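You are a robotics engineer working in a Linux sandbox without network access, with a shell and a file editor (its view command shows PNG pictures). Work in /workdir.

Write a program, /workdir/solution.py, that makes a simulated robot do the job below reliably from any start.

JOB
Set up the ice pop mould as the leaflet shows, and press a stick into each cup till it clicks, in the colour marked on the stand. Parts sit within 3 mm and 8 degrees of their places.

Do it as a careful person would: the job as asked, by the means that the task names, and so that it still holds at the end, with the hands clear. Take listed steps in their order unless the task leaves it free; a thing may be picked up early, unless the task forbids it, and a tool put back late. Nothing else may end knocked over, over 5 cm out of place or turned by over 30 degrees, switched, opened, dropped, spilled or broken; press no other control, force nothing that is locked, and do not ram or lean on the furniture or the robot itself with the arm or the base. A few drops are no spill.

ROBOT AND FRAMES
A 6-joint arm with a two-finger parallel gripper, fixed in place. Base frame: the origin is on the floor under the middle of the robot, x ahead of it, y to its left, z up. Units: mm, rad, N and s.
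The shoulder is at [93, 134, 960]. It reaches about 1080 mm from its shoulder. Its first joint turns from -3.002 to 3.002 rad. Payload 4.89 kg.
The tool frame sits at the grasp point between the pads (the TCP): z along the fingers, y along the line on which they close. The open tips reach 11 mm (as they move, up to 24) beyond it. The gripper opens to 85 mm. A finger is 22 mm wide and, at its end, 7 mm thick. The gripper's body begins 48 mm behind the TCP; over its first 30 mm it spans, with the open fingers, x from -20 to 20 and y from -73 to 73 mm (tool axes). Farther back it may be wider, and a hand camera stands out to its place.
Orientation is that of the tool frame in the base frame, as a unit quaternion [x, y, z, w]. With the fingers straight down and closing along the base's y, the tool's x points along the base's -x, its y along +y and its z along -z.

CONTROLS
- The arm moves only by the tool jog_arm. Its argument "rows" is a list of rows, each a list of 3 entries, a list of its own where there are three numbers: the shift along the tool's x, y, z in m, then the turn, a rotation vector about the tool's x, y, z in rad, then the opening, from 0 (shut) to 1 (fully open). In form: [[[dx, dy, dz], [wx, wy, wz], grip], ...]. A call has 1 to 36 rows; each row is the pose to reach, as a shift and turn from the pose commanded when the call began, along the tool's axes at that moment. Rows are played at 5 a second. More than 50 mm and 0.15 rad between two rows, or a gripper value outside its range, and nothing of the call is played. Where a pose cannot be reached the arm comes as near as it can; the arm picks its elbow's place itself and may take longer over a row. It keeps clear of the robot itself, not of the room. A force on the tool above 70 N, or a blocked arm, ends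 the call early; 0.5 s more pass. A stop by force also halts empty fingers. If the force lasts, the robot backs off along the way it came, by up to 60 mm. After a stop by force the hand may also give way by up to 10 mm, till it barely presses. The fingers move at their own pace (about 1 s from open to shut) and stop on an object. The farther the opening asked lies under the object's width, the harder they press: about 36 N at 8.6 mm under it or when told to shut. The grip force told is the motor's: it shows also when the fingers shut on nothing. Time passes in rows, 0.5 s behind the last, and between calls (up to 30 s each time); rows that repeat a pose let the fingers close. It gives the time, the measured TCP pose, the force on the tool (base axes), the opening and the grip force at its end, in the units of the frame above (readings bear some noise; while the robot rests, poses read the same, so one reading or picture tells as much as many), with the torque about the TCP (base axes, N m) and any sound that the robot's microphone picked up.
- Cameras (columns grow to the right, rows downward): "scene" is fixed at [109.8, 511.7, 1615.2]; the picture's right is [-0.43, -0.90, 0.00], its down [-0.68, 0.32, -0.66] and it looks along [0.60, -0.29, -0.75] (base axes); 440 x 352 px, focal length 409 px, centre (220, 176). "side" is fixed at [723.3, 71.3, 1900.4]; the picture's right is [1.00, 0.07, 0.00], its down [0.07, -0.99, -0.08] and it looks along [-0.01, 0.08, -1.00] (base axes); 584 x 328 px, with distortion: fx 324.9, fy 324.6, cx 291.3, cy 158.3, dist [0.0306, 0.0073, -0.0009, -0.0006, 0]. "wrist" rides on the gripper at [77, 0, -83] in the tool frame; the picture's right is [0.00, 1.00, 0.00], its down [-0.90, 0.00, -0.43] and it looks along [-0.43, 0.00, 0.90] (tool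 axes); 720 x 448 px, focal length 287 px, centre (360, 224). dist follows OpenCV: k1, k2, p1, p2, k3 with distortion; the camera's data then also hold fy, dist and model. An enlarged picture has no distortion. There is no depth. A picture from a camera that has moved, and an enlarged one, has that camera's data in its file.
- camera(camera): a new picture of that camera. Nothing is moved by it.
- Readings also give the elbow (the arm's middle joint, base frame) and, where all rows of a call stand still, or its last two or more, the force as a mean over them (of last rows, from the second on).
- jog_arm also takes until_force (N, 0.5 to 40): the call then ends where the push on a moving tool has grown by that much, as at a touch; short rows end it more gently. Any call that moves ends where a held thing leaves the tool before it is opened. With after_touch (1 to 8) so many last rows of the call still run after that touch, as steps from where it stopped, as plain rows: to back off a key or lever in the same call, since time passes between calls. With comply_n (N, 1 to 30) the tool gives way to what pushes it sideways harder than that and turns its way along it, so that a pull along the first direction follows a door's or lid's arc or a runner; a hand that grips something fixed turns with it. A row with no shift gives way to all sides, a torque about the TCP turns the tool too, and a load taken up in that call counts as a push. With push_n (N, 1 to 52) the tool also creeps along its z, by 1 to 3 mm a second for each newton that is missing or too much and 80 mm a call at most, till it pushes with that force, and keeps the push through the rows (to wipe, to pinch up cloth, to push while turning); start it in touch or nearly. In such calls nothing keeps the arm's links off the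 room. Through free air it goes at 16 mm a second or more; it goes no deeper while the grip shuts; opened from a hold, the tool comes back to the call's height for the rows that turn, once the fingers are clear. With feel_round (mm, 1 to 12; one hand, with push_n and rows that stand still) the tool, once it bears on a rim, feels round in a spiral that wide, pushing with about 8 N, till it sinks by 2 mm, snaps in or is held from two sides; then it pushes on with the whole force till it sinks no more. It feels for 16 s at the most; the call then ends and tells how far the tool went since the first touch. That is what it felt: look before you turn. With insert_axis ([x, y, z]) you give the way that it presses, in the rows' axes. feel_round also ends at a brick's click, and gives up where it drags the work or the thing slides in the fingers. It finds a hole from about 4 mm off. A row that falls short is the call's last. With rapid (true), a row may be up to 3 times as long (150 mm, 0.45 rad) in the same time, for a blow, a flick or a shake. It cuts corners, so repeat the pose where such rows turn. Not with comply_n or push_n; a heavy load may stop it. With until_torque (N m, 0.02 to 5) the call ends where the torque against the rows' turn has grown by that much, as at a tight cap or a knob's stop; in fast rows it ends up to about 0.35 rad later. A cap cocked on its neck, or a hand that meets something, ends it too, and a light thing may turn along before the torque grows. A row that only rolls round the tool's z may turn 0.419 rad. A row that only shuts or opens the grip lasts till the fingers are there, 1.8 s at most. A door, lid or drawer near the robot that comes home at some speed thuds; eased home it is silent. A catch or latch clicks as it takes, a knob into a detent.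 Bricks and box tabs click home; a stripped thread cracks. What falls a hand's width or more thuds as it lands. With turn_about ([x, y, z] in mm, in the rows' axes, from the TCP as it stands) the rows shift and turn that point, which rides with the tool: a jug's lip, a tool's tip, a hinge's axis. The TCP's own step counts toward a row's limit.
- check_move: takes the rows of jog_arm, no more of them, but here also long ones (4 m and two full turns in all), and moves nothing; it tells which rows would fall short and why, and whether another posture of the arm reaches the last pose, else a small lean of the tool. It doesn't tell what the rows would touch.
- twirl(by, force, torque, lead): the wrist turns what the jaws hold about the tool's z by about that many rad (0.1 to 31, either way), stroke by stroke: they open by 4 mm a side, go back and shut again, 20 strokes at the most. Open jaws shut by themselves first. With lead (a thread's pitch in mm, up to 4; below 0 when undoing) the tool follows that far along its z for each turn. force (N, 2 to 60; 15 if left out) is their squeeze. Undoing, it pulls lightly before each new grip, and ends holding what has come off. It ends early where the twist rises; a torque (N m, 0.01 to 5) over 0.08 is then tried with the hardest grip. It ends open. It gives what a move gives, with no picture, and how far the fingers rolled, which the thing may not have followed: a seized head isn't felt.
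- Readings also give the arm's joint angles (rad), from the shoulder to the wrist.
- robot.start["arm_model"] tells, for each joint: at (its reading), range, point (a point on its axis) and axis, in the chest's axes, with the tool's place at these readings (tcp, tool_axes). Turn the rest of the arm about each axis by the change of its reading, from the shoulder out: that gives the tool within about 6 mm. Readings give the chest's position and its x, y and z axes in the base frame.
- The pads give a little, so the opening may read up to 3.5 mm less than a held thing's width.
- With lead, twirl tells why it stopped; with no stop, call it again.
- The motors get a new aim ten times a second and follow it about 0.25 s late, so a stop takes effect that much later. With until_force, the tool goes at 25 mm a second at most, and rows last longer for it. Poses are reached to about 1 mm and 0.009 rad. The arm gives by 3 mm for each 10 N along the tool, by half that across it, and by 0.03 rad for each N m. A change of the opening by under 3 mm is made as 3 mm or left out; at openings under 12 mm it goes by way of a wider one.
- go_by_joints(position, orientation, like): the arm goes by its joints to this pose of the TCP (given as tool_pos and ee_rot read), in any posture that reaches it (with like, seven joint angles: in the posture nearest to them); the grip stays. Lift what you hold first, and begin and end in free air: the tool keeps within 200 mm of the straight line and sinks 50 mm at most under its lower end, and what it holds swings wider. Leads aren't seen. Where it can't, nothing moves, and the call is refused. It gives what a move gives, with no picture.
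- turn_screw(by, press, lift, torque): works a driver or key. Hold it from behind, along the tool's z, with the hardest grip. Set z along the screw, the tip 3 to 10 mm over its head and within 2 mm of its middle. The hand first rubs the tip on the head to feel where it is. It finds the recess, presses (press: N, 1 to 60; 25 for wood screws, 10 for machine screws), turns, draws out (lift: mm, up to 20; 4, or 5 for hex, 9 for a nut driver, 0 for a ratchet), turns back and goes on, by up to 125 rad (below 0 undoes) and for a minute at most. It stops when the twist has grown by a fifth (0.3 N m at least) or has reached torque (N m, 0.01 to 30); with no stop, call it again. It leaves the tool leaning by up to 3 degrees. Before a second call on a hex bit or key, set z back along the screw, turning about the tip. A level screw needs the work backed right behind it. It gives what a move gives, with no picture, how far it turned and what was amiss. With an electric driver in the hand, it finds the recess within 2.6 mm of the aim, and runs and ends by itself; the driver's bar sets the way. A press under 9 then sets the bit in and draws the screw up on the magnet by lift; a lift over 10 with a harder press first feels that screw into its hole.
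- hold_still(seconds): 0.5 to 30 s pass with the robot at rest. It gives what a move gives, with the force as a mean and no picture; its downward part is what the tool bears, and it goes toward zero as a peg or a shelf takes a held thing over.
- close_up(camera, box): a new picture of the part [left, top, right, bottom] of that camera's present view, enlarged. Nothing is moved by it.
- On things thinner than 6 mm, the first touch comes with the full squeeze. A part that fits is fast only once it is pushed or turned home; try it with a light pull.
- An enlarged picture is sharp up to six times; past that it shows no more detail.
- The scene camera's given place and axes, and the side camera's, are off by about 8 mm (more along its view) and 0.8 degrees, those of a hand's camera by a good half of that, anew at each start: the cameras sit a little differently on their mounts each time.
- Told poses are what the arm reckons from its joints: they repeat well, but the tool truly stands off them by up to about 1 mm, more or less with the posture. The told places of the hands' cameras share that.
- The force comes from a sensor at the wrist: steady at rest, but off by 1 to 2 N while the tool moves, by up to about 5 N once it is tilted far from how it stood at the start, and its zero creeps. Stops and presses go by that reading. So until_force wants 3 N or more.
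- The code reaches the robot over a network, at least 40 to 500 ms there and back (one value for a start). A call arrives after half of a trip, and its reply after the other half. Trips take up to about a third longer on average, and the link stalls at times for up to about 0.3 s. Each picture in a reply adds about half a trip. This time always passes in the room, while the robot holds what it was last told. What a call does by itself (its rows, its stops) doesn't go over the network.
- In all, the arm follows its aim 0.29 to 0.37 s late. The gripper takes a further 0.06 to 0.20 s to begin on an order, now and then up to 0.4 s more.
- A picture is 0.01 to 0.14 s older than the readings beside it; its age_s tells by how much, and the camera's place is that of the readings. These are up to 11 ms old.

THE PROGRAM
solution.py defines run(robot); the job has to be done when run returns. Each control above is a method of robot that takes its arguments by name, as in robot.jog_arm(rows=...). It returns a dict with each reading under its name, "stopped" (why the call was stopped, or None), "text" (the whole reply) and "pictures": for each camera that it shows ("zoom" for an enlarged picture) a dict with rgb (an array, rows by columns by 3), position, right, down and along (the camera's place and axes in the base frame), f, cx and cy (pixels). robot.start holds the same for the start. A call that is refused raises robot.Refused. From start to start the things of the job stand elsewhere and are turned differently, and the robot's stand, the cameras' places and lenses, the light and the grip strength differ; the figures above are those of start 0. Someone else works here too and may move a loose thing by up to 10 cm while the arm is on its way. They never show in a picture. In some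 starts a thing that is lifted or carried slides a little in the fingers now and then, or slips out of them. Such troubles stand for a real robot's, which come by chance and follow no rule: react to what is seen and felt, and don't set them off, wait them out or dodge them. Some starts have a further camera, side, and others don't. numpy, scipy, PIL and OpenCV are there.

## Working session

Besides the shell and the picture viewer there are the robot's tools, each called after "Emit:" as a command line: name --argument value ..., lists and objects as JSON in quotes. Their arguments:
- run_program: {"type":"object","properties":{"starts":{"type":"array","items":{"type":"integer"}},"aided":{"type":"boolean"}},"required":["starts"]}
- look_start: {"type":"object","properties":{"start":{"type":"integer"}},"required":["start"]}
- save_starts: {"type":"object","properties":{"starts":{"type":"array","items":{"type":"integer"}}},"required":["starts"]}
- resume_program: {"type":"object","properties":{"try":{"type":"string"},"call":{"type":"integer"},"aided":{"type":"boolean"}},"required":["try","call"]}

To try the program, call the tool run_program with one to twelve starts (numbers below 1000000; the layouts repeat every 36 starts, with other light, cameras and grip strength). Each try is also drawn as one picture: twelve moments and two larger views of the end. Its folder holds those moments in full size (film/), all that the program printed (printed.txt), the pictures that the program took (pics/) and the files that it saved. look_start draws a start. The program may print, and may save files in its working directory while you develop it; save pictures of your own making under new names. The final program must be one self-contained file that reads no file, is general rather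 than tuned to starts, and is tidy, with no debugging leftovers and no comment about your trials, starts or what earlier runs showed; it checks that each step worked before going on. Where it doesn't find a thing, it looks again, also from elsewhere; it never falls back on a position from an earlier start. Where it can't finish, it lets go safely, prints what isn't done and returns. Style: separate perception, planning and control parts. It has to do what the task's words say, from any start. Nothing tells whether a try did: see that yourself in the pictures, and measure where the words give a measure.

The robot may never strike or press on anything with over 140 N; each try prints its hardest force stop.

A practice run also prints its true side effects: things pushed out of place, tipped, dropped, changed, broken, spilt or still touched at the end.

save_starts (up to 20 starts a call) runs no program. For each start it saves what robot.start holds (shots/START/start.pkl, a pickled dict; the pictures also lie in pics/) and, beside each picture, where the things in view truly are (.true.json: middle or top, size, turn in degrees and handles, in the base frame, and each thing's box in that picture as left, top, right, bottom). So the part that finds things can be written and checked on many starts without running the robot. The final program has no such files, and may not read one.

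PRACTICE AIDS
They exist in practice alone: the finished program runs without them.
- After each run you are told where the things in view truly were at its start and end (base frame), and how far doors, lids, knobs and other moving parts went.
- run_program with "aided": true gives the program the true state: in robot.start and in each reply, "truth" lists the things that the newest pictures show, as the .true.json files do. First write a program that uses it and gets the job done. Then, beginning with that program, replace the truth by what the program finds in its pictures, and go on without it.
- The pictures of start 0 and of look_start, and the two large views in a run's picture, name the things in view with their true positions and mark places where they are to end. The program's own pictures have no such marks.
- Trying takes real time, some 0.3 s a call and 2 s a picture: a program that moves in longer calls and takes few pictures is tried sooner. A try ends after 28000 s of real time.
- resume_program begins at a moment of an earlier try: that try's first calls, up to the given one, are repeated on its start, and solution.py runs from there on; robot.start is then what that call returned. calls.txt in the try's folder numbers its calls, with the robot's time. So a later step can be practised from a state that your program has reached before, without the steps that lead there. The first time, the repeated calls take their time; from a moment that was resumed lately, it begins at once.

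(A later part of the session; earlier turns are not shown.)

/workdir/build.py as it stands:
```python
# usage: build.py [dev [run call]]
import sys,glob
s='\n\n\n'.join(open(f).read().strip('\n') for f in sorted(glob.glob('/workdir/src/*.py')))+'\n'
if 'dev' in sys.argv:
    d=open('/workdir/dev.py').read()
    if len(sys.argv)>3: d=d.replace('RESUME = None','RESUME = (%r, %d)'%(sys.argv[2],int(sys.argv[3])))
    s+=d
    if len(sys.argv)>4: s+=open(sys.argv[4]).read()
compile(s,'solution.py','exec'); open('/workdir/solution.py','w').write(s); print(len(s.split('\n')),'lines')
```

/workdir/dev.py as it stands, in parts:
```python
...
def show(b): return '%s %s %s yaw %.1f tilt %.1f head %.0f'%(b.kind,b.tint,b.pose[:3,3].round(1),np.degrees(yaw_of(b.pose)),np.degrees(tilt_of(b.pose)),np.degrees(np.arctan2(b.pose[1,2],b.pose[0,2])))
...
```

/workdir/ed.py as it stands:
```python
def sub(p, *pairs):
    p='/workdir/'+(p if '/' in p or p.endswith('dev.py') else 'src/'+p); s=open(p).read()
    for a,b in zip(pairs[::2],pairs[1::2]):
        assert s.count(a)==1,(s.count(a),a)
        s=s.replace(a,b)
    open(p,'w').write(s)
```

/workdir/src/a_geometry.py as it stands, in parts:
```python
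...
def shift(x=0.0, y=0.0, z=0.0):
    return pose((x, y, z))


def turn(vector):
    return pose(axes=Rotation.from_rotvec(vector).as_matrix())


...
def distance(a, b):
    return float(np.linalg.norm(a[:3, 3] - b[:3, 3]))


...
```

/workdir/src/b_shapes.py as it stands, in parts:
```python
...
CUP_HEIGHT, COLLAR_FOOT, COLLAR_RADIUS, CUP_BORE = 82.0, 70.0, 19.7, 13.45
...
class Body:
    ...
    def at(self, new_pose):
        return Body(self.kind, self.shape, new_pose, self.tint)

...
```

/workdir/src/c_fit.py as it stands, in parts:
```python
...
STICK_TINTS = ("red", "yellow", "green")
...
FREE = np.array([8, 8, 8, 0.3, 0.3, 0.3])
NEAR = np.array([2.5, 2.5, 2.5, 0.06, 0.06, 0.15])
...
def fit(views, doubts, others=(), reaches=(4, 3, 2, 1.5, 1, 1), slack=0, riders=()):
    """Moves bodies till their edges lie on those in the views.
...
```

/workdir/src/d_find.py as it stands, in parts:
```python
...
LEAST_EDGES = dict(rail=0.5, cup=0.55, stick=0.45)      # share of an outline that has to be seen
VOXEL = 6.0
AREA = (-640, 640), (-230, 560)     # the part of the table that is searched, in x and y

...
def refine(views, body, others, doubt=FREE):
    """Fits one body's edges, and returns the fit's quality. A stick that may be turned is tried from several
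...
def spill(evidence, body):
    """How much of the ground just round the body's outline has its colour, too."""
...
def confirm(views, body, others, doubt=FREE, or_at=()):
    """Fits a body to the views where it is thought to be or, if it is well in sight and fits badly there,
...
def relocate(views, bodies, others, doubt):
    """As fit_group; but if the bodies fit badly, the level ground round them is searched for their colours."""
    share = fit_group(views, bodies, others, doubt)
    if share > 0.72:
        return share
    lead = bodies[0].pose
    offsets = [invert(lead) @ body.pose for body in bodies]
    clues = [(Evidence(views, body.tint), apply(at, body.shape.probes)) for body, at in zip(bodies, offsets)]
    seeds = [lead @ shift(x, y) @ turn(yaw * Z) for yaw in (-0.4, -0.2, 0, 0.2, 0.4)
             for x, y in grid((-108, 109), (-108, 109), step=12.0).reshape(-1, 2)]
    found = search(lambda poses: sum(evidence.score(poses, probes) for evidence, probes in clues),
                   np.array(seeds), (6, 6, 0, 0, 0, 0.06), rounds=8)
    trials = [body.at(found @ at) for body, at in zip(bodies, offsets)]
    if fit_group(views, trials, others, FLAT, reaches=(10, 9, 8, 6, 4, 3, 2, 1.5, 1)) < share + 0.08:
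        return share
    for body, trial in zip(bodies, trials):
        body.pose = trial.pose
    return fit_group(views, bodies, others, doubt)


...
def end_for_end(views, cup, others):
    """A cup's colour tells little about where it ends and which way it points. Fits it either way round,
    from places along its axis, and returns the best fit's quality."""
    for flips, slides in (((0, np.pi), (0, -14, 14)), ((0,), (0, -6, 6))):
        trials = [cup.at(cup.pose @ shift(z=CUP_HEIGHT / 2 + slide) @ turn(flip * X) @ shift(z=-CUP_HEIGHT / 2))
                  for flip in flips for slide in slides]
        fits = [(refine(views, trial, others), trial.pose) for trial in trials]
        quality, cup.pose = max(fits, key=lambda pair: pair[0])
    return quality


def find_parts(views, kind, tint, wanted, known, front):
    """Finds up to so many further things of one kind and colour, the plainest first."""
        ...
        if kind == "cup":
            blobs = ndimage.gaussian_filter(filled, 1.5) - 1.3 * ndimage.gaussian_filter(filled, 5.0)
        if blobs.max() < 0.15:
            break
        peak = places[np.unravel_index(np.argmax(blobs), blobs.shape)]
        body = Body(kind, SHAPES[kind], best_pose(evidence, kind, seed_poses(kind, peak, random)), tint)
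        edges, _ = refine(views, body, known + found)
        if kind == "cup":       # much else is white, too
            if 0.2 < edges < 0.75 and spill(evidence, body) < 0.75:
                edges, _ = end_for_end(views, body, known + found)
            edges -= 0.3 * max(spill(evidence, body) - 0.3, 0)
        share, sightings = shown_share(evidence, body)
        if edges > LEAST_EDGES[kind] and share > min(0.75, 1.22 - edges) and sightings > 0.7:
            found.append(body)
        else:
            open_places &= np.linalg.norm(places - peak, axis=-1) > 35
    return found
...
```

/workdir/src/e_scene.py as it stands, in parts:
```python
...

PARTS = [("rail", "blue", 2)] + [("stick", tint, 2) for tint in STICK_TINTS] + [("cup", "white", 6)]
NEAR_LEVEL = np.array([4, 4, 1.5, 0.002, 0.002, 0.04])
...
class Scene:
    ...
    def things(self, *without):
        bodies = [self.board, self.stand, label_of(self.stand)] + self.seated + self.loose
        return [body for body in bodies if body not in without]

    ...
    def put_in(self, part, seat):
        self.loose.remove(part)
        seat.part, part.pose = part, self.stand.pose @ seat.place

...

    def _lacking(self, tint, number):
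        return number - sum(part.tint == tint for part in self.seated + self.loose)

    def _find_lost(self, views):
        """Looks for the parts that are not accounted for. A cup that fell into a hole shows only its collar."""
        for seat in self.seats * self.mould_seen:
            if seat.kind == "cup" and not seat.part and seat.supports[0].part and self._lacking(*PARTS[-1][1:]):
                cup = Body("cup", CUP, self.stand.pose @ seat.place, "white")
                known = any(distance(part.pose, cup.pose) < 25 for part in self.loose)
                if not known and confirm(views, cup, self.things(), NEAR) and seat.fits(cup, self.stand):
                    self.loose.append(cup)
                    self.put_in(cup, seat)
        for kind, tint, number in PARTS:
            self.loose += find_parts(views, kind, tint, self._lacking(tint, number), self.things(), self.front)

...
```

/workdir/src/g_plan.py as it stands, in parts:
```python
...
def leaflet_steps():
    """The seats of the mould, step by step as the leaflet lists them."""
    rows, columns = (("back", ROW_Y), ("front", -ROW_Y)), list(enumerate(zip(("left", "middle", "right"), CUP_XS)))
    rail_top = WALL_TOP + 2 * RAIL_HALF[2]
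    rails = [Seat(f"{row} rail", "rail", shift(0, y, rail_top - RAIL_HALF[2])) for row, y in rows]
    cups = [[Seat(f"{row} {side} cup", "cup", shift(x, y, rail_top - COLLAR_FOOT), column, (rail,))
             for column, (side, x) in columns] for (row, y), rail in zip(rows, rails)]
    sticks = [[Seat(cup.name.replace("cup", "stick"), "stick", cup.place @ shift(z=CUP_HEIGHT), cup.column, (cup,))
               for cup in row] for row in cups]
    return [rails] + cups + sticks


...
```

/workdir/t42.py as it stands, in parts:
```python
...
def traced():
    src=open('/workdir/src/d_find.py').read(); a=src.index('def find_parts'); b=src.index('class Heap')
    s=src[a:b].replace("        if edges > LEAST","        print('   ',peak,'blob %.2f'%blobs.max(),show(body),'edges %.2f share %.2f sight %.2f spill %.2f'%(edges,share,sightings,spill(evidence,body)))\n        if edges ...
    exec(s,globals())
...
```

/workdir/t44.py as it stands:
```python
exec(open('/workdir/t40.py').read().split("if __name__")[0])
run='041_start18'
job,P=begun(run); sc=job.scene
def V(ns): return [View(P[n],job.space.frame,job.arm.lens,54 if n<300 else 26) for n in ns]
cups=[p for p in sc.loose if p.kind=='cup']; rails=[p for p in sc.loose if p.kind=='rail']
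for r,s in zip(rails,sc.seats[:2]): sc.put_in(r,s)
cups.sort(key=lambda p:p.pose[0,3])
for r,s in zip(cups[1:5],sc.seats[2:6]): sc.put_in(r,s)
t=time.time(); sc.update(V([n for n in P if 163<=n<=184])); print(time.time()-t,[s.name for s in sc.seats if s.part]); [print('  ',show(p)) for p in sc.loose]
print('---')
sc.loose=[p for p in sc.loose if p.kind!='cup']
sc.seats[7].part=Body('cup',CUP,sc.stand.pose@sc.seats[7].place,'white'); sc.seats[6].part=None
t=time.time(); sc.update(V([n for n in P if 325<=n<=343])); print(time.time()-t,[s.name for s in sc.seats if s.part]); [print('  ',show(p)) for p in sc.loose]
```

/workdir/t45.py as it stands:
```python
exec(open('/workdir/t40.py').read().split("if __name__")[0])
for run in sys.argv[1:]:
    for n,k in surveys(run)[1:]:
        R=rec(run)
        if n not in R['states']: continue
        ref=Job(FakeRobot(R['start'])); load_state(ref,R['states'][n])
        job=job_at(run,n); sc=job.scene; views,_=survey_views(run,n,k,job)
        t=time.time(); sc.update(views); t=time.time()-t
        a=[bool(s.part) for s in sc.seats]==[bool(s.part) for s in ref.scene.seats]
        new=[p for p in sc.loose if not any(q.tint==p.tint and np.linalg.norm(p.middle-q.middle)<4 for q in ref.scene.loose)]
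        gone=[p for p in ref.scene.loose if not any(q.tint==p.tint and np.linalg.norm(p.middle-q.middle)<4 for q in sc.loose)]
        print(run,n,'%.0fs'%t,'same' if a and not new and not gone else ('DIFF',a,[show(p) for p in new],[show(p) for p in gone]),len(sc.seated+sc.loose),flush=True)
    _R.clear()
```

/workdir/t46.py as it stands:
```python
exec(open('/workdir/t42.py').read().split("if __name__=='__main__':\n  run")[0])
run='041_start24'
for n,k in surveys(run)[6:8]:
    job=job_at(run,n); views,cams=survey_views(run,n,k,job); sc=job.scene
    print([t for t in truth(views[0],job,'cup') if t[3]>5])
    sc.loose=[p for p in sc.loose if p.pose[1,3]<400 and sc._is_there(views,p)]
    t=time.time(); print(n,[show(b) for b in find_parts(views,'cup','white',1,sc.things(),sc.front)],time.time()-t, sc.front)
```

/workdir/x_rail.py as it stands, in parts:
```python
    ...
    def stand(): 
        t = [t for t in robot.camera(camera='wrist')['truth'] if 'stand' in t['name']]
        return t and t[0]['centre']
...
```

```bash
cd /workdir && PYTHONPATH=/workdir python3 - <<'EOF'
from ed import sub
sub('src/d_find.py','''    for flips, slides in (((0, np.pi), (0, -14, 14)), ((0,), (0, -6, 6))):
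        trials = [cup.at(cup.pose @ shift(z=CUP_HEIGHT / 2 + slide) @ turn(flip * X) @ shift(z=-CUP_HEIGHT / 2))
                  for flip in flips for slide in slides]
        fits = [(refine(views, trial, others), trial.pose) for trial in trials]
        quality, cup.pose = max(fits, key=lambda pair: pair[0])
    return quality
''','''    trials = [cup.at(cup.pose @ shift(z=CUP_HEIGHT / 2 + slide) @ turn(flip * X) @ shift(z=-CUP_HEIGHT / 2))
              for flip in (0, np.pi) for slide in (0, -15, 15)]
    fits = [(fit(views, {trial: FREE}, others, reaches=(10, 10, 8, 6, 4, 3, 2, 1.5, 1))[trial], trial.pose)
            for trial in trials]
    quality, cup.pose = max(fits, key=lambda pair: pair[0])
    return quality
''')
EOF
sed -i 's/surveys(run)\[6:8\]/surveys(run)[2:]/' t46.py; OMP_NUM_THREADS=1 timeout 500 python3 t46.py | cut -c1-200 | grep -v "^\[" | head -40
```

```text
    [ 110. -146.   20.] blob 0.60 cup white [ 130.9 -188.5   14.6] yaw -158 tilt 85.8 head 114 edges 0.76 share 0.92 sight 5.66 spill 0.36
168 ['cup white [ 130.9 -188.5   14.6] yaw -158 tilt 85.8 head 114'] 2.6420722007751465 [  -0.   -1. -180.]
    [ 110. -146.   14.] blob 0.60 cup white [ 130.9 -188.5   14.3] yaw -153 tilt 86.0 head 114 edges 0.79 share 0.94 sight 4.84 spill 0.30
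221 ['cup white [ 130.9 -188.5   14.3] yaw -153 tilt 86.0 head 114'] 2.985170841217041 [  -0.   -1. -180.]
    [ 104. -134.   26.] blob 0.58 cup white [ 130.6 -188.4   13.9] yaw -160 tilt 85.9 head 114 edges 0.78 share 0.96 sight 4.97 spill 0.37
244 ['cup white [ 130.6 -188.4   13.9] yaw -160 tilt 85.9 head 114'] 3.028576612472534 [  -0.   -1. -180.]
    [ 110. -146.   20.] blob 0.62 cup white [ 130.5 -188.7   14.3] yaw -159 tilt 85.9 head 114 edges 0.74 share 0.92 sight 5.84 spill 0.31
265 ['cup white [ 130.5 -188.7   14.3] yaw -159 tilt 85.9 head 114'] 2.699185609817505 [  -0.   -1. -180.]
    [ 104. -134.   26.] blob 0.59 cup white [ 135.5 -199.4   11.4] yaw 38 tilt 84.5 head 114 edges 0.43 share 0.93 sight 4.12 spill 0.43
    [ 248. -158.  146.] blob 0.53 cup white [ 297.  -204.2   67.4] yaw -94 tilt 110.6 head -177 edges -0.15 share 1.00 sight 5.59 spill 0.92
    [608. 214.   2.] blob 0.43 cup white [609.5 208.2   4.9] yaw 103 tilt 66.2 head -162 edges 0.41 share 0.85 sight 4.34 spill 0.50
    [404. 208.  38.] blob 0.42 cup white [472.  173.7  46. ] yaw -111 tilt 113.2 head 148 edges 0.32 share 0.81 sight 5.94 spill 0.47
    [ 98. 376.  62.] blob 0.42 cup white [108.6 375.3  73.4] yaw -67 tilt 131.7 head 37 edges 0.21 share 0.95 sight 5.59 spill 0.75
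    [152. 376.  56.] blob 0.44 cup white [115.5 378.4  62.7] yaw -41 tilt 126.0 head 31 edges 0.14 share 0.99 sight 5.81 spill 0.78
    [206. 376.  44.] blob 0.43 cup white [237.2 388.   23.5] yaw -114 tilt 98.7 head 158 edges 0.30 share 1.00 sight 5.66 spill 0.66
    [260. 376.  38.] blob 0.40 cup white [337.2 386.4  10.5] yaw -100 tilt 89.0 head 171 edges 0.30 share 0.95 sight 5.38 spill 0.52
    [ 122. -164.    2.] blob 0.40 cup white [ 143.8 -203.5   92.9] yaw 119 tilt 159.9 head -15 edges -0.18 share 0.99 sight 5.25 spill 0.94
    [638. 178.  68.] blob 0.38 cup white [635.5 180.7  67.1] yaw -33 tilt 125.1 head 29 edges 0.02 share 0.98 sight 2.22 spill 0.63
    [ 308. -164.  104.] blob 0.38 cup white [ 349.7 -200.8   15.3] yaw 93 tilt 89.2 head -178 edges -0.14 share 0.99 sight 6.22 spill 0.91
    [446. 166.  38.] blob 0.38 cup white [406.1 224.   28.1] yaw 49 tilt 92.9 head -49 edges 0.33 share 0.80 sight 5.88 spill 0.38
    [452. 208.  62.] blob 0.39 cup white [402.5 209.2  28.4] yaw 50 tilt 78.4 head -38 edges 0.36 share 0.74 sight 5.66 spill 0.45
    [494. 160.  56.] blob 0.40 cup white [433.9 210.4  10.7] yaw 31 tilt 67.2 head -41 edges 0.32 share 0.72 sight 5.34 spill 0.49
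    [308. 376.  32.] blob 0.38 cup white [338.1 384.3  12.8] yaw -110 tilt 91.9 head 168 edges 0.27 share 0.94 sight 5.41 spill 0.52
298 [] 26.88757300376892 [  -0.   -1. -180.]
    [ 104. -134.   20.] blob 0.61 cup white [ 109.3 -134.8   17.6] yaw 15 tilt 88.8 head -75 edges 0.03 share 1.00 sight 5.94 spill 0.69
    [ 98. 376.  62.] blob 0.44 cup white [ 74.4 422.9  12.3] yaw 89 tilt 82.7 head -9 edges 0.14 share 0.98 sight 4.25 spill 0.77
    [608. 214.   2.] blob 0.43 cup white [606.8 200.5  12.4] yaw 100 tilt 68.2 head -167 edges 0.40 share 0.77 sight 4.00 spill 0.46
    [404. 208.  32.] blob 0.40 cup white [404.3 222.1  17.7] yaw 160 tilt 73.3 head -57 edges 0.35 share 0.72 sight 5.69 spill 0.42
    [446. 166.  38.] blob 0.40 cup white [405.1 210.5  24.3] yaw -117 tilt 77.0 head -40 edges 0.34 share 0.72 sight 5.44 spill 0.48
    [500. 166.  50.] blob 0.40 cup white [486.8 146.6  69.8] yaw -66 tilt 132.4 head 155 edges 0.27 share 0.62 sight 5.31 spill 0.54
    [-16. 328. 146.] blob 0.39 cup white [ -6.7 330.  145.7] yaw 138 tilt 29.7 head -93 edges 0.32 share 0.92 sight 1.94 spill 0.59
    [446. 202.  68.] blob 0.38 cup white [403.9 210.1  26.8] yaw 50 tilt 79.0 head -38 edges 0.36 share 0.78 sight 5.44 spill 0.48
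    [146. 376.  56.] blob 0.38 cup white [134.3 369.5  72.2] yaw 162 tilt 138.4 head 64 edges 0.26 share 0.99 sight 3.72 spill 0.78
    [362. 298.  98.] blob 0.37 cup white [330.2 371.1  42. ] yaw -104 tilt 105.1 head 5 edges 0.16 share 1.00 sight 3.56 spill 0.88
    [398. 322.  68.] blob 0.37 cup white [398.2 339.   54.4] yaw -7 tilt 117.6 head 119 edges 0.19 share 1.00 sight 3.69 spill 0.81
    [362. 358.  44.] blob 0.37 cup white [356.1 341.5  64.8] yaw 42 tilt 130.8 head 75 edges 0.09 share 1.00 sight 3.94 spill 0.85
    [386. 376.   2.] blob 0.43 cup white [357.8 343.2  64.4] yaw 169 tilt 131.5 head 64 edges 0.14 share 0.99 sight 3.91 spill 0.82
    [428. 352.  38.] blob 0.41 cup white [388.5 333.6  58.6] yaw 59 tilt 119.8 head 112 edges 0.22 share 1.00 sight 3.72 spill 0.82
    [464. 376.   2.] blob 0.54 cup white [394.6 378.1   9.5] yaw 16 tilt 89.6 head -1 edges 0.31 share 1.00 sight 3.34 spill 0.53
418 [] 21.694977521896362 [  -0.   -1. -180.]
```

```bash
cd /workdir && PYTHONPATH=/workdir python3 - <<'EOF'
from ed import sub
sub('src/d_find.py','for slide in (0, -15, 15)]','for slide in range(-28, 29, 14)]','if 0.2 < edges < 0.75 and','if 0.1 < edges < 0.75 and')
EOF
OMP_NUM_THREADS=1 timeout 500 python3 t46.py | cut -c1-200 | grep -v "^\[" | grep -v "^    " | head -40; sed -n '/^def end_for_end/,/^class Heap/p' src/d_find.py
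```

```text
168 ['cup white [ 130.9 -188.5   14.6] yaw -158 tilt 85.8 head 114'] 4.168218374252319 [  -0.   -1. -180.]
221 ['cup white [ 130.9 -188.5   14.3] yaw -153 tilt 86.0 head 114'] 4.302064657211304 [  -0.   -1. -180.]
244 ['cup white [ 130.5 -188.5   13.8] yaw -159 tilt 85.9 head 114'] 4.215145587921143 [  -0.   -1. -180.]
265 ['cup white [ 130.5 -188.7   14.2] yaw -159 tilt 85.9 head 114'] 4.290206670761108 [  -0.   -1. -180.]
298 ['cup white [ 130.7 -188.7   13.7] yaw 33 tilt 85.7 head 114'] 4.611955404281616 [  -0.   -1. -180.]
418 ['cup white [ 130.3 -188.3   13.8] yaw 26 tilt 85.7 head 114'] 4.091319799423218 [  -0.   -1. -180.]
439 ['cup white [ 130.2 -188.1   13.8] yaw 28 tilt 85.9 head 114'] 4.234516620635986 [  -0.   -1. -180.]
462 ['cup white [ 130.1 -188.2   13.4] yaw -157 tilt 85.9 head 114'] 4.249491214752197 [  -0.   -1. -180.]
def end_for_end(views, cup, others):
    """A cup's colour tells little about where it ends and which way it points. Fits it either way round,
    from places along its axis, and returns the best fit's quality."""
    trials = [cup.at(cup.pose @ shift(z=CUP_HEIGHT / 2 + slide) @ turn(flip * X) @ shift(z=-CUP_HEIGHT / 2))
              for flip in (0, np.pi) for slide in range(-28, 29, 14)]
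    fits = [(fit(views, {trial: FREE}, others, reaches=(10, 10, 8, 6, 4, 3, 2, 1.5, 1))[trial], trial.pose)
            for trial in trials]
    quality, cup.pose = max(fits, key=lambda pair: pair[0])
    return quality


def find_parts(views, kind, tint, wanted, known, front):
    """Finds up to so many further things of one kind and colour, the plainest first."""
    places = grid(AREA[0], (AREA[1][0], 380), (2, 150), step=VOXEL)
    open_places = over_table(places, front)
    random, found = np.random.default_rng(1), []
    for _ in range(wanted + 14):
        if len(found) >= wanted:
            break
        tinted = [body for body in known + found if body.tint == tint or body.kind == "label" and kind == "stick"]
        evidence = Evidence(views, tint, known + found, tinted)
        agreement, count = evidence.at(places[open_places])
        filled = np.zeros(open_places.shape, np.float32)
        filled[open_places] = ramp(agreement / np.maximum(count, 2), 0.55, 0.95) * ramp(count, -1, 4)
        open_places &= filled > 0
        blobs = ndimage.gaussian_filter(filled, 1.0)
        if kind == "cup":
            blobs = ndimage.gaussian_filter(filled, 1.5) - 1.3 * ndimage.gaussian_filter(filled, 5.0)
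        if blobs.max() < 0.15:
            break
        peak = places[np.unravel_index(np.argmax(blobs), blobs.shape)]
        body = Body(kind, SHAPES[kind], best_pose(evidence, kind, seed_poses(kind, peak, random)), tint)
        edges, _ = refine(views, body, known + found)
        if kind == "cup":       # much else is white, too
            if 0.1 < edges < 0.75 and spill(evidence, body) < 0.75:
                edges, _ = end_for_end(views, body, known + found)
            edges -= 0.3 * max(spill(evidence, body) - 0.3, 0)
        share, sightings = shown_share(evidence, body)
        if edges > LEAST_EDGES[kind] and share > min(0.75, 1.22 - edges) and sightings > 0.7:
            found.append(body)
        else:
            open_places &= np.linalg.norm(places - peak, axis=-1) > 35
    return found


class Heap:
```

```bash
cd /workdir && PYTHONPATH=/workdir python3 - <<'EOF'
from ed import sub
s=open('src/d_find.py').read()
a=s.index('def end_for_end'); b=s.index('def find_parts')
s=s[:a]+'''def fit_find(views, evidence, body, others):
    """Fits a part that was found by its colour; returns how well its edges show. Much else is as white as
    a cup. So a cup has to stand out from what is round it, and is tried either way round along its axis."""
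    edges, _ = refine(views, body, others)
    if body.kind != "cup":
        return edges
    if 0.1 < edges < 0.75 and spill(evidence, body) < 0.75:
        trials = [body.at(body.pose @ shift(z=CUP_HEIGHT / 2 + slide) @ turn(flip * X) @ shift(z=-CUP_HEIGHT / 2))
                  for flip in (0, np.pi) for slide in range(-28, 29, 14)]
        shares = [fit(views, {trial: FREE}, others, reaches=FAR_REACHES)[trial][0] for trial in trials]
        edges, body.pose = max(shares), trials[np.argmax(shares)].pose
    return edges - 0.3 * max(spill(evidence, body) - 0.3, 0)


'''+s[b:]
open('src/d_find.py','w').write(s)
sub('src/d_find.py','''        edges, _ = refine(views, body, known + found)
        if kind == "cup":       # much else is white, too
            if 0.1 < edges < 0.75 and spill(evidence, body) < 0.75:
                edges, _ = end_for_end(views, body, known + found)
            edges -= 0.3 * max(spill(evidence, body) - 0.3, 0)
''','''        edges = fit_find(views, evidence, body, known + found)
''','reaches=(10, 9, 8, 6, 4, 3, 2, 1.5, 1)','reaches=FAR_REACHES',
'VOXEL = 6.0\n','FAR_REACHES = (10, 9, 8, 6, 4, 3, 2, 1.5, 1)            # for a fit that starts well off\nVOXEL = 6.0\n')
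sub('src/e_scene.py','''    def _lacking(self, tint, number):
        return number - sum(part.tint == tint for part in self.seated + self.loose)
''','''    def _lacking(self, kind, tint):
        return PARTS[kind, tint] - sum(part.tint == tint for part in self.seated + self.loose)
''','self._lacking(*PARTS[-1][1:])','self._lacking("cup", "white")',
'''        for kind, tint, number in PARTS:
            self.loose += find_parts(views, kind, tint, self._lacking(tint, number), self.things(), self.front)''',
'''        for kind, tint in PARTS:
            self.loose += find_parts(views, kind, tint, self._lacking(kind, tint), self.things(), self.front)''',
'''PARTS = [("rail", "blue", 2)] + [("stick", tint, 2) for tint in STICK_TINTS] + [("cup", "white", 6)]''',
'''PARTS = {("rail", "blue"): 2, **{("stick", tint): 2 for tint in STICK_TINTS}, ("cup", "white"): 6}''',
'''                known = any(distance(part.pose, cup.pose) < 25 for part in self.loose)
                if not known and confirm(views, cup, self.things(), NEAR) and seat.fits(cup, self.stand):
                    self.loose.append(cup)
                    self.put_in(cup, seat)
''','''                known = any(distance(part.pose, cup.pose) < 25 for part in self.loose)
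                if not known and confirm(views, cup, self.things(), NEAR) and seat.fits(cup, self.stand):
                    seat.part = cup.at(self.stand.pose @ seat.place)
''')
EOF
grep -n "PARTS" src/*.py; OMP_NUM_THREADS=1 timeout 300 python3 t44.py | cut -c1-200;  OMP_NUM_THREADS=1 timeout 200 python3 t45.py 041_start24 | cut -c1-200
```

```text
src/e_scene.py:5:PARTS = {("rail", "blue"): 2, **{("stick", tint): 2 for tint in STICK_TINTS}, ("cup", "white"): 6}
src/e_scene.py:95:        return PARTS[kind, tint] - sum(part.tint == tint for part in self.seated + self.loose)
src/e_scene.py:105:        for kind, tint in PARTS:
15.159677982330322 ['back rail', 'front rail', 'back left cup', 'back middle cup', 'back right cup', 'front left cup', 'front middle cup']
   stick red [239.7 -10.7  71.5] yaw 24 tilt 0.9 head -70
   stick red [ 273.3 -127.9   20.3] yaw -54 tilt 107.2 head 120
   stick yellow [  81.  -119.3   20.6] yaw -9 tilt 107.0 head -18
   stick yellow [ 159.1 -104.3   20.5] yaw 36 tilt 103.2 head 107
   stick green [314.9   1.6  77.3] yaw 167 tilt 2.3 head -79
   stick green [396.2  57.   18.9] yaw 8 tilt 104.9 head 46
   cup white [ 54.1 110.3   9.3] yaw -149 tilt 0.2 head 131
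---
29.345543146133423 ['back rail', 'front rail', 'back left cup', 'back middle cup', 'back right cup', 'front left cup', 'front right cup']
   stick red [ 273.2 -127.9   20.5] yaw -51 tilt 106.5 head 120
   stick yellow [  80.8 -119.3   20.9] yaw -11 tilt 107.4 head -18
   stick yellow [ 159.3 -104.3   20.9] yaw 36 tilt 103.5 head 107
   stick green [314.9   1.8  77. ] yaw 173 tilt 3.0 head -99
   stick green [396.3  56.9  18.6] yaw 9 tilt 104.0 head 46
   stick red [ 56.5  32.1 105.9] yaw -151 tilt 1.3 head -92
   cup white [ 56.4 -32.5  74.9] yaw -61 tilt 1.0 head 125
041_start24 90 18s same 14
041_start24 168 17s ('DIFF', True, ['cup white [ 130.9 -188.5   14.6] yaw 21 tilt 85.9 head 114'], ['cup white [-388.9  460.3   81.4] yaw -102 tilt 142.3 head -106']) 14
041_start24 265 16s ('DIFF', True, ['cup white [ 130.5 -188.7   14.3] yaw -159 tilt 85.9 head 114'], []) 14
041_start24 298 28s ('DIFF', True, ['cup white [ 130.7 -188.7   13.7] yaw -159 tilt 85.8 head 114'], []) 14
```

```bash
cd /workdir && PYTHONPATH=/workdir python3 - <<'EOF'
from ed import sub
sub('src/g_plan.py','''    """The seats of the mould, step by step as the leaflet lists them."""''','''    """The seats of the mould, step by step as the leaflet lists them. Each row is filled
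    from the end that is far from its parts, so that these are not carried over what is done."""''',
'return [rails] + cups + sticks','return [rails] + [row[::-1] for row in cups] + sticks')
EOF
cp -r src src_bak7; python3 build.py dev; sed -i 's/^KINDS, PER_SEAT.*/KINDS, PER_SEAT, CHANCE, SEED, LAST_KIND = ("cup", "stick"), 1, 0.35, 1, "stick"/' x_drop.py; cat x_drop.py >> solution.py
```

```text
2643 lines
```

Emit:
run_program --starts '[18,23,24,27,29,30,31,32]' --aided true

```text
start 18: the program ran to its end; ended at 1546 s after 556 calls; force stops 0; side effects: none; picture: runs/043_start18/film.png
truly, at the start (base frame, mm): blue rail middle [655.0, 464.0, 766.0], turned -45.0 degrees; blue rail middle [973.0, 146.0, 766.0], turned -45.0 degrees; mould cup middle [504.0, 540.0, 781.0], turned -159.0 degrees; mould cup middle [399.0, 399.0, 781.0], turned -15.0 degrees; mould cup middle [858.0, 273.0, 790.0], turned 12.0 degrees; mould cup middle [453.0, 493.0, 781.0], turned -161.0 degrees; mould cup middle [496.0, 425.0, 790.0], turned 71.0 degrees; mould cup middle [604.0, 327.0, 790.0], turned -128.0 degrees; red pop stick middle [904.0, 56.0, 799.0], turned 153.0 degrees; yellow pop stick middle [710.0, 102.0, 763.0], turned -63.0 degrees; green pop stick middle [967.0, 12.0, 804.0], turned -56.0 degrees; red pop stick middle [842.0, -61.0, 763.0], turned 76.0 degrees; yellow pop stick middle [776.0, 38.0, 762.0], turned -9.0 degrees; green pop stick middle [1052.0, -7.0, 762.0], turned -38.0 degrees; mould stand middle [742.0, 233.0, 794.0], turned -45.0 degrees; mould board middle [767.0, 258.0, 775.0], turned -45.0 degrees
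truly, at the end (base frame, mm): blue rail middle [766.0, 256.0, 828.0], turned -45.0 degrees; blue rail middle [721.0, 211.0, 828.0], turned 135.0 degrees; mould cup middle [762.0, 171.0, 804.0], turned -105.0 degrees; mould cup middle [727.0, 296.0, 804.0], turned -84.0 degrees; mould cup middle [682.0, 250.0, 804.0], turned 61.0 degrees; mould cup middle [720.0, 211.0, 804.0], turned 150.0 degrees; mould cup middle [766.0, 255.0, 804.0], turned 52.0 degrees; mould cup middle [804.0, 215.0, 804.0], turned -117.0 degrees; red pop stick middle [728.0, 295.0, 833.0], turned 135.0 degrees; yellow pop stick middle [766.0, 255.0, 834.0], turned 135.0 degrees; green pop stick middle [805.0, 215.0, 834.0], turned -44.0 degrees; red pop stick middle [683.0, 250.0, 834.0], turned -45.0 degrees; yellow pop stick middle [721.0, 210.0, 834.0], turned -45.0 degrees; green pop stick middle [763.0, 171.0, 833.0], turned -45.0 degrees; mould stand middle [743.0, 233.0, 794.0], turned -45.0 degrees; orange t-shirt middle [522.0, 777.0, 777.0], its own corners (two of the hem, then the upper outer ends) [[465.0, 722.0, 742.0], [509.0, 781.0, 741.0], [622.0, 746.0, 741.0], [425.0, 798.0, 741.0]], the middle of its top edge [590.0, 827.0, 745.0], 19% lying open
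back right cup: DROPPED
back left cup: DROPPED
front middle cup: DROPPED
back middle stick: DROPPED
front right stick: DROPPED
LEFT []

start 23: the program ran to its end; ended at 2049 s after 722 calls; force stops 0; side effects: none; picture: runs/043_start23/film.png
truly, at the start (base frame, mm): blue rail middle [725.0, 393.0, 766.0], turned -45.0 degrees; blue rail middle [1044.0, 75.0, 766.0], turned -45.0 degrees; mould cup middle [574.0, 372.0, 790.0], turned 74.0 degrees; mould cup middle [523.0, 447.0, 781.0], turned 69.0 degrees; mould cup middle [610.0, 183.0, 781.0], turned -88.0 degrees; mould cup middle [523.0, 258.0, 781.0], turned -126.0 degrees; mould cup middle [605.0, 294.0, 790.0], turned -150.0 degrees; mould cup middle [801.0, 427.0, 781.0], turned -12.0 degrees; red pop stick middle [890.0, -94.0, 763.0], turned 106.0 degrees; yellow pop stick middle [863.0, -34.0, 762.0], turned -34.0 degrees; green pop stick middle [1023.0, 197.0, 763.0], turned -59.0 degrees; red pop stick middle [1088.0, 126.0, 763.0], turned 122.0 degrees; yellow pop stick middle [955.0, 57.0, 804.0], turned -45.0 degrees; green pop stick middle [947.0, -157.0, 763.0], turned -84.0 degrees; folded orange t-shirt middle [322.0, 622.0, 771.0], turned -44.0 degrees; folded orange t-shirt middle [319.0, 623.0, 750.0], turned -46.0 degrees
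truly, at the end (base frame, mm): blue rail middle [836.0, 186.0, 828.0], turned -45.0 degrees; blue rail middle [791.0, 141.0, 828.0], turned -45.0 degrees; mould cup middle [797.0, 226.0, 804.0], turned 9.0 degrees; mould cup middle [830.0, 102.0, 804.0], turned 39.0 degrees; mould cup middle [876.0, 147.0, 804.0], turned -107.0 degrees; mould cup middle [836.0, 187.0, 804.0], turned -16.0 degrees; mould cup middle [752.0, 181.0, 804.0], turned 117.0 degrees; mould cup middle [790.0, 142.0, 804.0], turned -63.0 degrees; red pop stick middle [796.0, 227.0, 834.0], turned -45.0 degrees; yellow pop stick middle [837.0, 186.0, 834.0], turned -46.0 degrees; green pop stick middle [876.0, 147.0, 834.0], turned 136.0 degrees; red pop stick middle [752.0, 180.0, 834.0], turned -44.0 degrees; yellow pop stick middle [791.0, 141.0, 833.0], turned -44.0 degrees; green pop stick middle [830.0, 102.0, 834.0], turned -45.0 degrees
back rail: a rail did not come up
back right cup: DROPPED
front right cup: DROPPED
front left cup: the cup is not seen in the fingers
back left stick: DROPPED
back middle stick: DROPPED
back right stick: DROPPED
LEFT []

start 24: the program ran to its end; ended at 1279 s after 443 calls; force stops 0; side effects: mould cup on the floor; picture: runs/043_start24/film.png
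truly, at the start (base frame, mm): blue rail middle [725.0, 323.0, 766.0], turned -45.0 degrees; blue rail middle [1044.0, 4.0, 766.0], turned -45.0 degrees; mould cup middle [490.0, 243.0, 781.0], turned -70.0 degrees; mould cup middle [532.0, 372.0, 781.0], turned 72.0 degrees; mould cup middle [913.0, 155.0, 790.0], turned 137.0 degrees; mould cup middle [566.0, 177.0, 781.0], turned -125.0 degrees; mould cup middle [607.0, 418.0, 781.0], turned -54.0 degrees; mould cup middle [711.0, 230.0, 790.0], turned -45.0 degrees; red pop stick middle [1095.0, 48.0, 763.0], turned -57.0 degrees; yellow pop stick middle [931.0, -37.0, 799.0], turned 61.0 degrees; green pop stick middle [1043.0, -208.0, 763.0], turned -126.0 degrees; red pop stick middle [977.0, -196.0, 763.0], turned -43.0 degrees; yellow pop stick middle [846.0, -132.0, 763.0], turned -142.0 degrees; green pop stick middle [952.0, -109.0, 804.0], turned -45.0 degrees; folded orange t-shirt middle [322.0, 552.0, 771.0], turned -44.0 degrees; folded orange t-shirt middle [319.0, 553.0, 750.0], turned -46.0 degrees
truly, at the end (base frame, mm): blue rail middle [836.0, 114.0, 828.0], turned -45.0 degrees; blue rail middle [791.0, 69.0, 828.0], turned 135.0 degrees; mould cup middle [797.0, 153.0, 804.0], turned -44.0 degrees; mould cup middle [791.0, 69.0, 804.0], turned 24.0 degrees; mould cup middle [70.0, -282.0, 16.0], turned -95.0 degrees; mould cup middle [836.0, 114.0, 804.0], turned -84.0 degrees; mould cup middle [831.0, 29.0, 804.0], turned -149.0 degrees; mould cup middle [876.0, 75.0, 804.0], turned -30.0 degrees; red pop stick middle [796.0, 154.0, 833.0], turned 135.0 degrees; yellow pop stick middle [836.0, 114.0, 833.0], turned 134.0 degrees; green pop stick middle [831.0, 29.0, 834.0], turned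 135.0 degrees; red pop stick middle [977.0, -196.0, 763.0], turned -43.0 degrees; yellow pop stick middle [791.0, 70.0, 833.0], turned 135.0 degrees; green pop stick middle [876.0, 75.0, 833.0], turned -45.0 degrees; mould stand middle [813.0, 92.0, 794.0], turned -45.0 degrees; mould board middle [838.0, 117.0, 775.0], turned -45.0 degrees
front left cup: DROPPED
front left cup: no way is found to bring a part there
back left stick: DROPPED
back right stick: DROPPED
LEFT ['front left cup', 'front left stick']

start 27: the program ran to its end; ended at 1663 s after 543 calls; force stops 0; side effects: none; picture: runs/043_start27/film.png
truly, at the start (base frame, mm): blue rail middle [619.0, 429.0, 766.0], turned -45.0 degrees; blue rail middle [938.0, 110.0, 766.0], turned -45.0 degrees; mould cup middle [495.0, 529.0, 781.0], turned 115.0 degrees; mould cup middle [524.0, 373.0, 790.0], turned 94.0 degrees; mould cup middle [817.0, 271.0, 790.0], turned 166.0 degrees; mould cup middle [429.0, 460.0, 757.0], turned 38.0 degrees; mould cup middle [396.0, 372.0, 781.0], turned 39.0 degrees; mould cup middle [781.0, 392.0, 781.0], turned 106.0 degrees; red pop stick middle [1004.0, 150.0, 763.0], turned 170.0 degrees; yellow pop stick middle [639.0, 71.0, 763.0], turned 140.0 degrees; green pop stick middle [955.0, 191.0, 758.0], turned -64.0 degrees; red pop stick middle [874.0, -142.0, 763.0], turned -156.0 degrees; yellow pop stick middle [849.0, 92.0, 804.0], turned -45.0 degrees; green pop stick middle [981.0, -44.0, 763.0], turned -131.0 degrees; mould stand middle [707.0, 198.0, 794.0], turned -45.0 degrees; mould board middle [732.0, 223.0, 775.0], turned -45.0 degrees
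truly, at the end (base frame, mm): blue rail middle [729.0, 221.0, 828.0], turned -45.0 degrees; blue rail middle [684.0, 175.0, 828.0], turned -45.0 degrees; mould cup middle [724.0, 134.0, 804.0], turned 86.0 degrees; mould cup middle [730.0, 221.0, 804.0], turned 103.0 degrees; mould cup middle [767.0, 181.0, 804.0], turned -122.0 degrees; mould cup middle [645.0, 213.0, 804.0], turned 1.0 degrees; mould cup middle [689.0, 261.0, 804.0], turned 91.0 degrees; mould cup middle [684.0, 175.0, 804.0], turned 68.0 degrees; red pop stick middle [645.0, 213.0, 833.0], turned 135.0 degrees; yellow pop stick middle [684.0, 175.0, 834.0], turned 136.0 degrees; green pop stick middle [768.0, 180.0, 833.0], turned -45.0 degrees; red pop stick middle [689.0, 261.0, 833.0], turned -45.0 degrees; yellow pop stick middle [730.0, 220.0, 834.0], turned -45.0 degrees; green pop stick middle [725.0, 134.0, 834.0], turned -45.0 degrees; mould stand middle [707.0, 198.0, 794.0], turned -45.0 degrees
front right cup: DROPPED
front middle cup: DROPPED
front left cup: DROPPED
back left stick: DROPPED
front middle stick: DROPPED
LEFT []

start 29: the program ran to its end; ended at 1626 s after 563 calls; force stops 0; side effects: mould stick on the floor; picture: runs/043_start29/film.png
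truly, at the start (base frame, mm): blue rail middle [619.0, 358.0, 766.0], turned -45.0 degrees; blue rail middle [938.0, 40.0, 766.0], turned -45.0 degrees; mould cup middle [368.0, 279.0, 781.0], turned 49.0 degrees; mould cup middle [416.0, 245.0, 781.0], turned -158.0 degrees; mould cup middle [513.0, 157.0, 781.0], turned 85.0 degrees; mould cup middle [397.0, 368.0, 781.0], turned -120.0 degrees; mould cup middle [494.0, 363.0, 790.0], turned 50.0 degrees; mould cup middle [839.0, 157.0, 790.0], turned -125.0 degrees; red pop stick middle [956.0, 128.0, 762.0], turned 129.0 degrees; yellow pop stick middle [675.0, -17.0, 763.0], turned -159.0 degrees; green pop stick middle [877.0, -165.0, 763.0], turned 128.0 degrees; red pop stick middle [750.0, -115.0, 763.0], turned 146.0 degrees; yellow pop stick middle [826.0, -5.0, 799.0], turned -74.0 degrees; green pop stick middle [1008.0, -104.0, 763.0], turned 26.0 degrees; folded orange t-shirt middle [216.0, 587.0, 771.0], turned -44.0 degrees; folded orange t-shirt middle [213.0, 588.0, 750.0], turned -46.0 degrees
truly, at the end (base frame, mm): blue rail middle [729.0, 150.0, 828.0], turned -45.0 degrees; blue rail middle [684.0, 105.0, 828.0], turned -45.0 degrees; mould cup middle [645.0, 146.0, 804.0], turned 27.0 degrees; mould cup middle [724.0, 66.0, 804.0], turned 155.0 degrees; mould cup middle [728.0, 149.0, 804.0], turned 66.0 degrees; mould cup middle [684.0, 106.0, 804.0], turned 146.0 degrees; mould cup middle [689.0, 191.0, 804.0], turned 117.0 degrees; mould cup middle [767.0, 110.0, 804.0], turned 180.0 degrees; red pop stick middle [646.0, 146.0, 833.0], turned -44.0 degrees; yellow pop stick middle [684.0, 106.0, 833.0], turned 136.0 degrees; green pop stick middle [1267.0, -692.0, 22.0], turned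 83.0 degrees; red pop stick middle [689.0, 190.0, 833.0], turned -46.0 degrees; yellow pop stick middle [729.0, 149.0, 833.0], turned -46.0 degrees; green pop stick middle [766.0, 110.0, 833.0], turned 135.0 degrees; mould stand middle [707.0, 127.0, 794.0], turned -45.0 degrees; mould board middle [732.0, 152.0, 775.0], turned -45.0 degrees
back middle cup: DROPPED
back left cup: DROPPED
front right cup: DROPPED
back middle stick: DROPPED
back right stick: DROPPED
front middle stick: DROPPED
front right stick: no way is found to bring a part there
LEFT ['front right stick']

start 30: the program ran to its end; ended at 1275 s after 474 calls; force stops 0; side effects: none; picture: runs/043_start30/film.png
truly, at the start (base frame, mm): blue rail middle [619.0, 358.0, 766.0], turned -45.0 degrees; blue rail middle [938.0, 40.0, 766.0], turned -45.0 degrees; mould cup middle [428.0, 391.0, 781.0], turned -65.0 degrees; mould cup middle [479.0, 269.0, 790.0], turned 161.0 degrees; mould cup middle [752.0, 330.0, 781.0], turned -118.0 degrees; mould cup middle [388.0, 288.0, 756.0], turned -31.0 degrees; mould cup middle [479.0, 434.0, 781.0], turned 117.0 degrees; mould cup middle [817.0, 184.0, 790.0], turned -132.0 degrees; red pop stick middle [1035.0, 58.0, 763.0], turned 174.0 degrees; yellow pop stick middle [745.0, -85.0, 763.0], turned 94.0 degrees; green pop stick middle [869.0, -47.0, 799.0], turned 31.0 degrees; red pop stick middle [842.0, -211.0, 763.0], turned -140.0 degrees; yellow pop stick middle [849.0, 21.0, 804.0], turned -45.0 degrees; green pop stick middle [957.0, -153.0, 763.0], turned 16.0 degrees; mould stand middle [707.0, 127.0, 794.0], turned -45.0 degrees
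truly, at the end (base frame, mm): blue rail middle [730.0, 150.0, 828.0], turned -45.0 degrees; blue rail middle [685.0, 105.0, 828.0], turned -45.0 degrees; mould cup middle [685.0, 105.0, 804.0], turned -124.0 degrees; mould cup middle [724.0, 66.0, 804.0], turned 178.0 degrees; mould cup middle [730.0, 149.0, 804.0], turned -110.0 degrees; mould cup middle [644.0, 144.0, 804.0], turned -74.0 degrees; mould cup middle [690.0, 190.0, 804.0], turned 74.0 degrees; mould cup middle [769.0, 111.0, 804.0], turned -143.0 degrees; red pop stick middle [644.0, 144.0, 834.0], turned -44.0 degrees; yellow pop stick middle [686.0, 104.0, 833.0], turned -44.0 degrees; green pop stick middle [770.0, 110.0, 834.0], turned -45.0 degrees; red pop stick middle [690.0, 190.0, 834.0], turned 136.0 degrees; yellow pop stick middle [731.0, 149.0, 834.0], turned -44.0 degrees; green pop stick middle [724.0, 66.0, 834.0], turned -45.0 degrees; mould board middle [732.0, 152.0, 775.0], turned -45.0 degrees; mould stand middle [707.0, 127.0, 794.0], turned -45.0 degrees
front right cup: DROPPED
front left cup: DROPPED
front left stick: DROPPED
LEFT []

start 31: the program ran to its end; ended at 1724 s after 543 calls; force stops 0; side effects: none; picture: runs/043_start31/film.png
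truly, at the start (base frame, mm): blue rail middle [655.0, 252.0, 766.0], turned -45.0 degrees; blue rail middle [973.0, -66.0, 766.0], turned -45.0 degrees; mould cup middle [403.0, 190.0, 781.0], turned -137.0 degrees; mould cup middle [436.0, 135.0, 781.0], turned -51.0 degrees; mould cup middle [762.0, 247.0, 781.0], turned -5.0 degrees; mould cup middle [414.0, 265.0, 781.0], turned -70.0 degrees; mould cup middle [523.0, 334.0, 781.0], turned 122.0 degrees; mould cup middle [520.0, 57.0, 781.0], turned 84.0 degrees; red pop stick middle [807.0, -248.0, 763.0], turned 38.0 degrees; yellow pop stick middle [740.0, -130.0, 763.0], turned -38.0 degrees; green pop stick middle [954.0, -205.0, 799.0], turned -44.0 degrees; red pop stick middle [902.0, -152.0, 799.0], turned -143.0 degrees; yellow pop stick middle [660.0, -47.0, 763.0], turned -43.0 degrees; green pop stick middle [941.0, 83.0, 763.0], turned 104.0 degrees; orange t-shirt middle [522.0, 565.0, 777.0], its own corners (two of the hem, then the upper outer ends) [[465.0, 510.0, 742.0], [509.0, 569.0, 741.0], [622.0, 534.0, 741.0], [425.0, 586.0, 741.0]], the middle of its top edge [590.0, 615.0, 745.0], 19% lying open; folded orange t-shirt middle [252.0, 481.0, 771.0], turned -44.0 degrees
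truly, at the end (base frame, mm): blue rail middle [765.0, 43.0, 828.0], turned -45.0 degrees; blue rail middle [720.0, -2.0, 828.0], turned -45.0 degrees; mould cup middle [720.0, -3.0, 804.0], turned 100.0 degrees; mould cup middle [765.0, 42.0, 804.0], turned 52.0 degrees; mould cup middle [681.0, 36.0, 804.0], turned 7.0 degrees; mould cup middle [760.0, -41.0, 804.0], turned -141.0 degrees; mould cup middle [725.0, 82.0, 804.0], turned 82.0 degrees; mould cup middle [817.0, 265.0, 781.0], turned 72.0 degrees; red pop stick middle [681.0, 37.0, 833.0], turned 135.0 degrees; yellow pop stick middle [720.0, -2.0, 834.0], turned 135.0 degrees; green pop stick middle [652.0, -94.0, 763.0], turned 68.0 degrees; red pop stick middle [726.0, 82.0, 834.0], turned -45.0 degrees; yellow pop stick middle [765.0, 42.0, 834.0], turned -45.0 degrees; green pop stick middle [761.0, -42.0, 833.0], turned 135.0 degrees; mould board middle [767.0, 46.0, 775.0], turned -45.0 degrees; mould stand middle [743.0, 21.0, 794.0], turned -45.0 degrees
back right cup: DROPPED
front left cup: DROPPED
back right cup: no way is found to bring a part there
front middle stick: DROPPED
front right stick: DROPPED
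LEFT ['back right cup', 'back right stick']

start 32: the program ran to its end; ended at 1588 s after 549 calls; force stops 0; side effects: none; picture: runs/043_start32/film.png
truly, at the start (base frame, mm): blue rail middle [725.0, 393.0, 766.0], turned -45.0 degrees; blue rail middle [1044.0, 75.0, 766.0], turned -45.0 degrees; mould cup middle [562.0, 482.0, 781.0], turned 177.0 degrees; mould cup middle [500.0, 306.0, 781.0], turned 45.0 degrees; mould cup middle [680.0, 320.0, 790.0], turned -58.0 degrees; mould cup middle [587.0, 248.0, 781.0], turned -58.0 degrees; mould cup middle [469.0, 371.0, 781.0], turned -177.0 degrees; mould cup middle [780.0, 448.0, 781.0], turned -97.0 degrees; red pop stick middle [1072.0, 167.0, 763.0], turned 30.0 degrees; yellow pop stick middle [826.0, -24.0, 763.0], turned 161.0 degrees; green pop stick middle [937.0, -119.0, 763.0], turned 92.0 degrees; red pop stick middle [1009.0, -131.0, 763.0], turned -153.0 degrees; yellow pop stick middle [955.0, 57.0, 804.0], turned -45.0 degrees; green pop stick middle [870.0, -84.0, 763.0], turned 145.0 degrees; mould stand middle [813.0, 163.0, 794.0], turned -45.0 degrees; mould board middle [838.0, 188.0, 775.0], turned -45.0 degrees
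truly, at the end (base frame, mm): blue rail middle [835.0, 185.0, 828.0], turned -45.0 degrees; blue rail middle [791.0, 140.0, 828.0], turned 135.0 degrees; mould cup middle [830.0, 100.0, 804.0], turned 62.0 degrees; mould cup middle [835.0, 186.0, 804.0], turned 73.0 degrees; mould cup middle [874.0, 147.0, 804.0], turned -29.0 degrees; mould cup middle [791.0, 140.0, 804.0], turned -39.0 degrees; mould cup middle [751.0, 179.0, 804.0], turned -15.0 degrees; mould cup middle [796.0, 224.0, 804.0], turned -153.0 degrees; red pop stick middle [750.0, 179.0, 834.0], turned 135.0 degrees; yellow pop stick middle [792.0, 139.0, 833.0], turned -44.0 degrees; green pop stick middle [829.0, 101.0, 834.0], turned 135.0 degrees; red pop stick middle [795.0, 225.0, 833.0], turned 135.0 degrees; yellow pop stick middle [836.0, 186.0, 834.0], turned -45.0 degrees; green pop stick middle [875.0, 146.0, 833.0], turned 135.0 degrees; mould board middle [838.0, 188.0, 775.0], turned -45.0 degrees; mould stand middle [813.0, 163.0, 794.0], turned -45.0 degrees
back middle cup: DROPPED
back left cup: DROPPED
front middle cup: a cup is not where it was seen
back right stick: DROPPED
LEFT []
```

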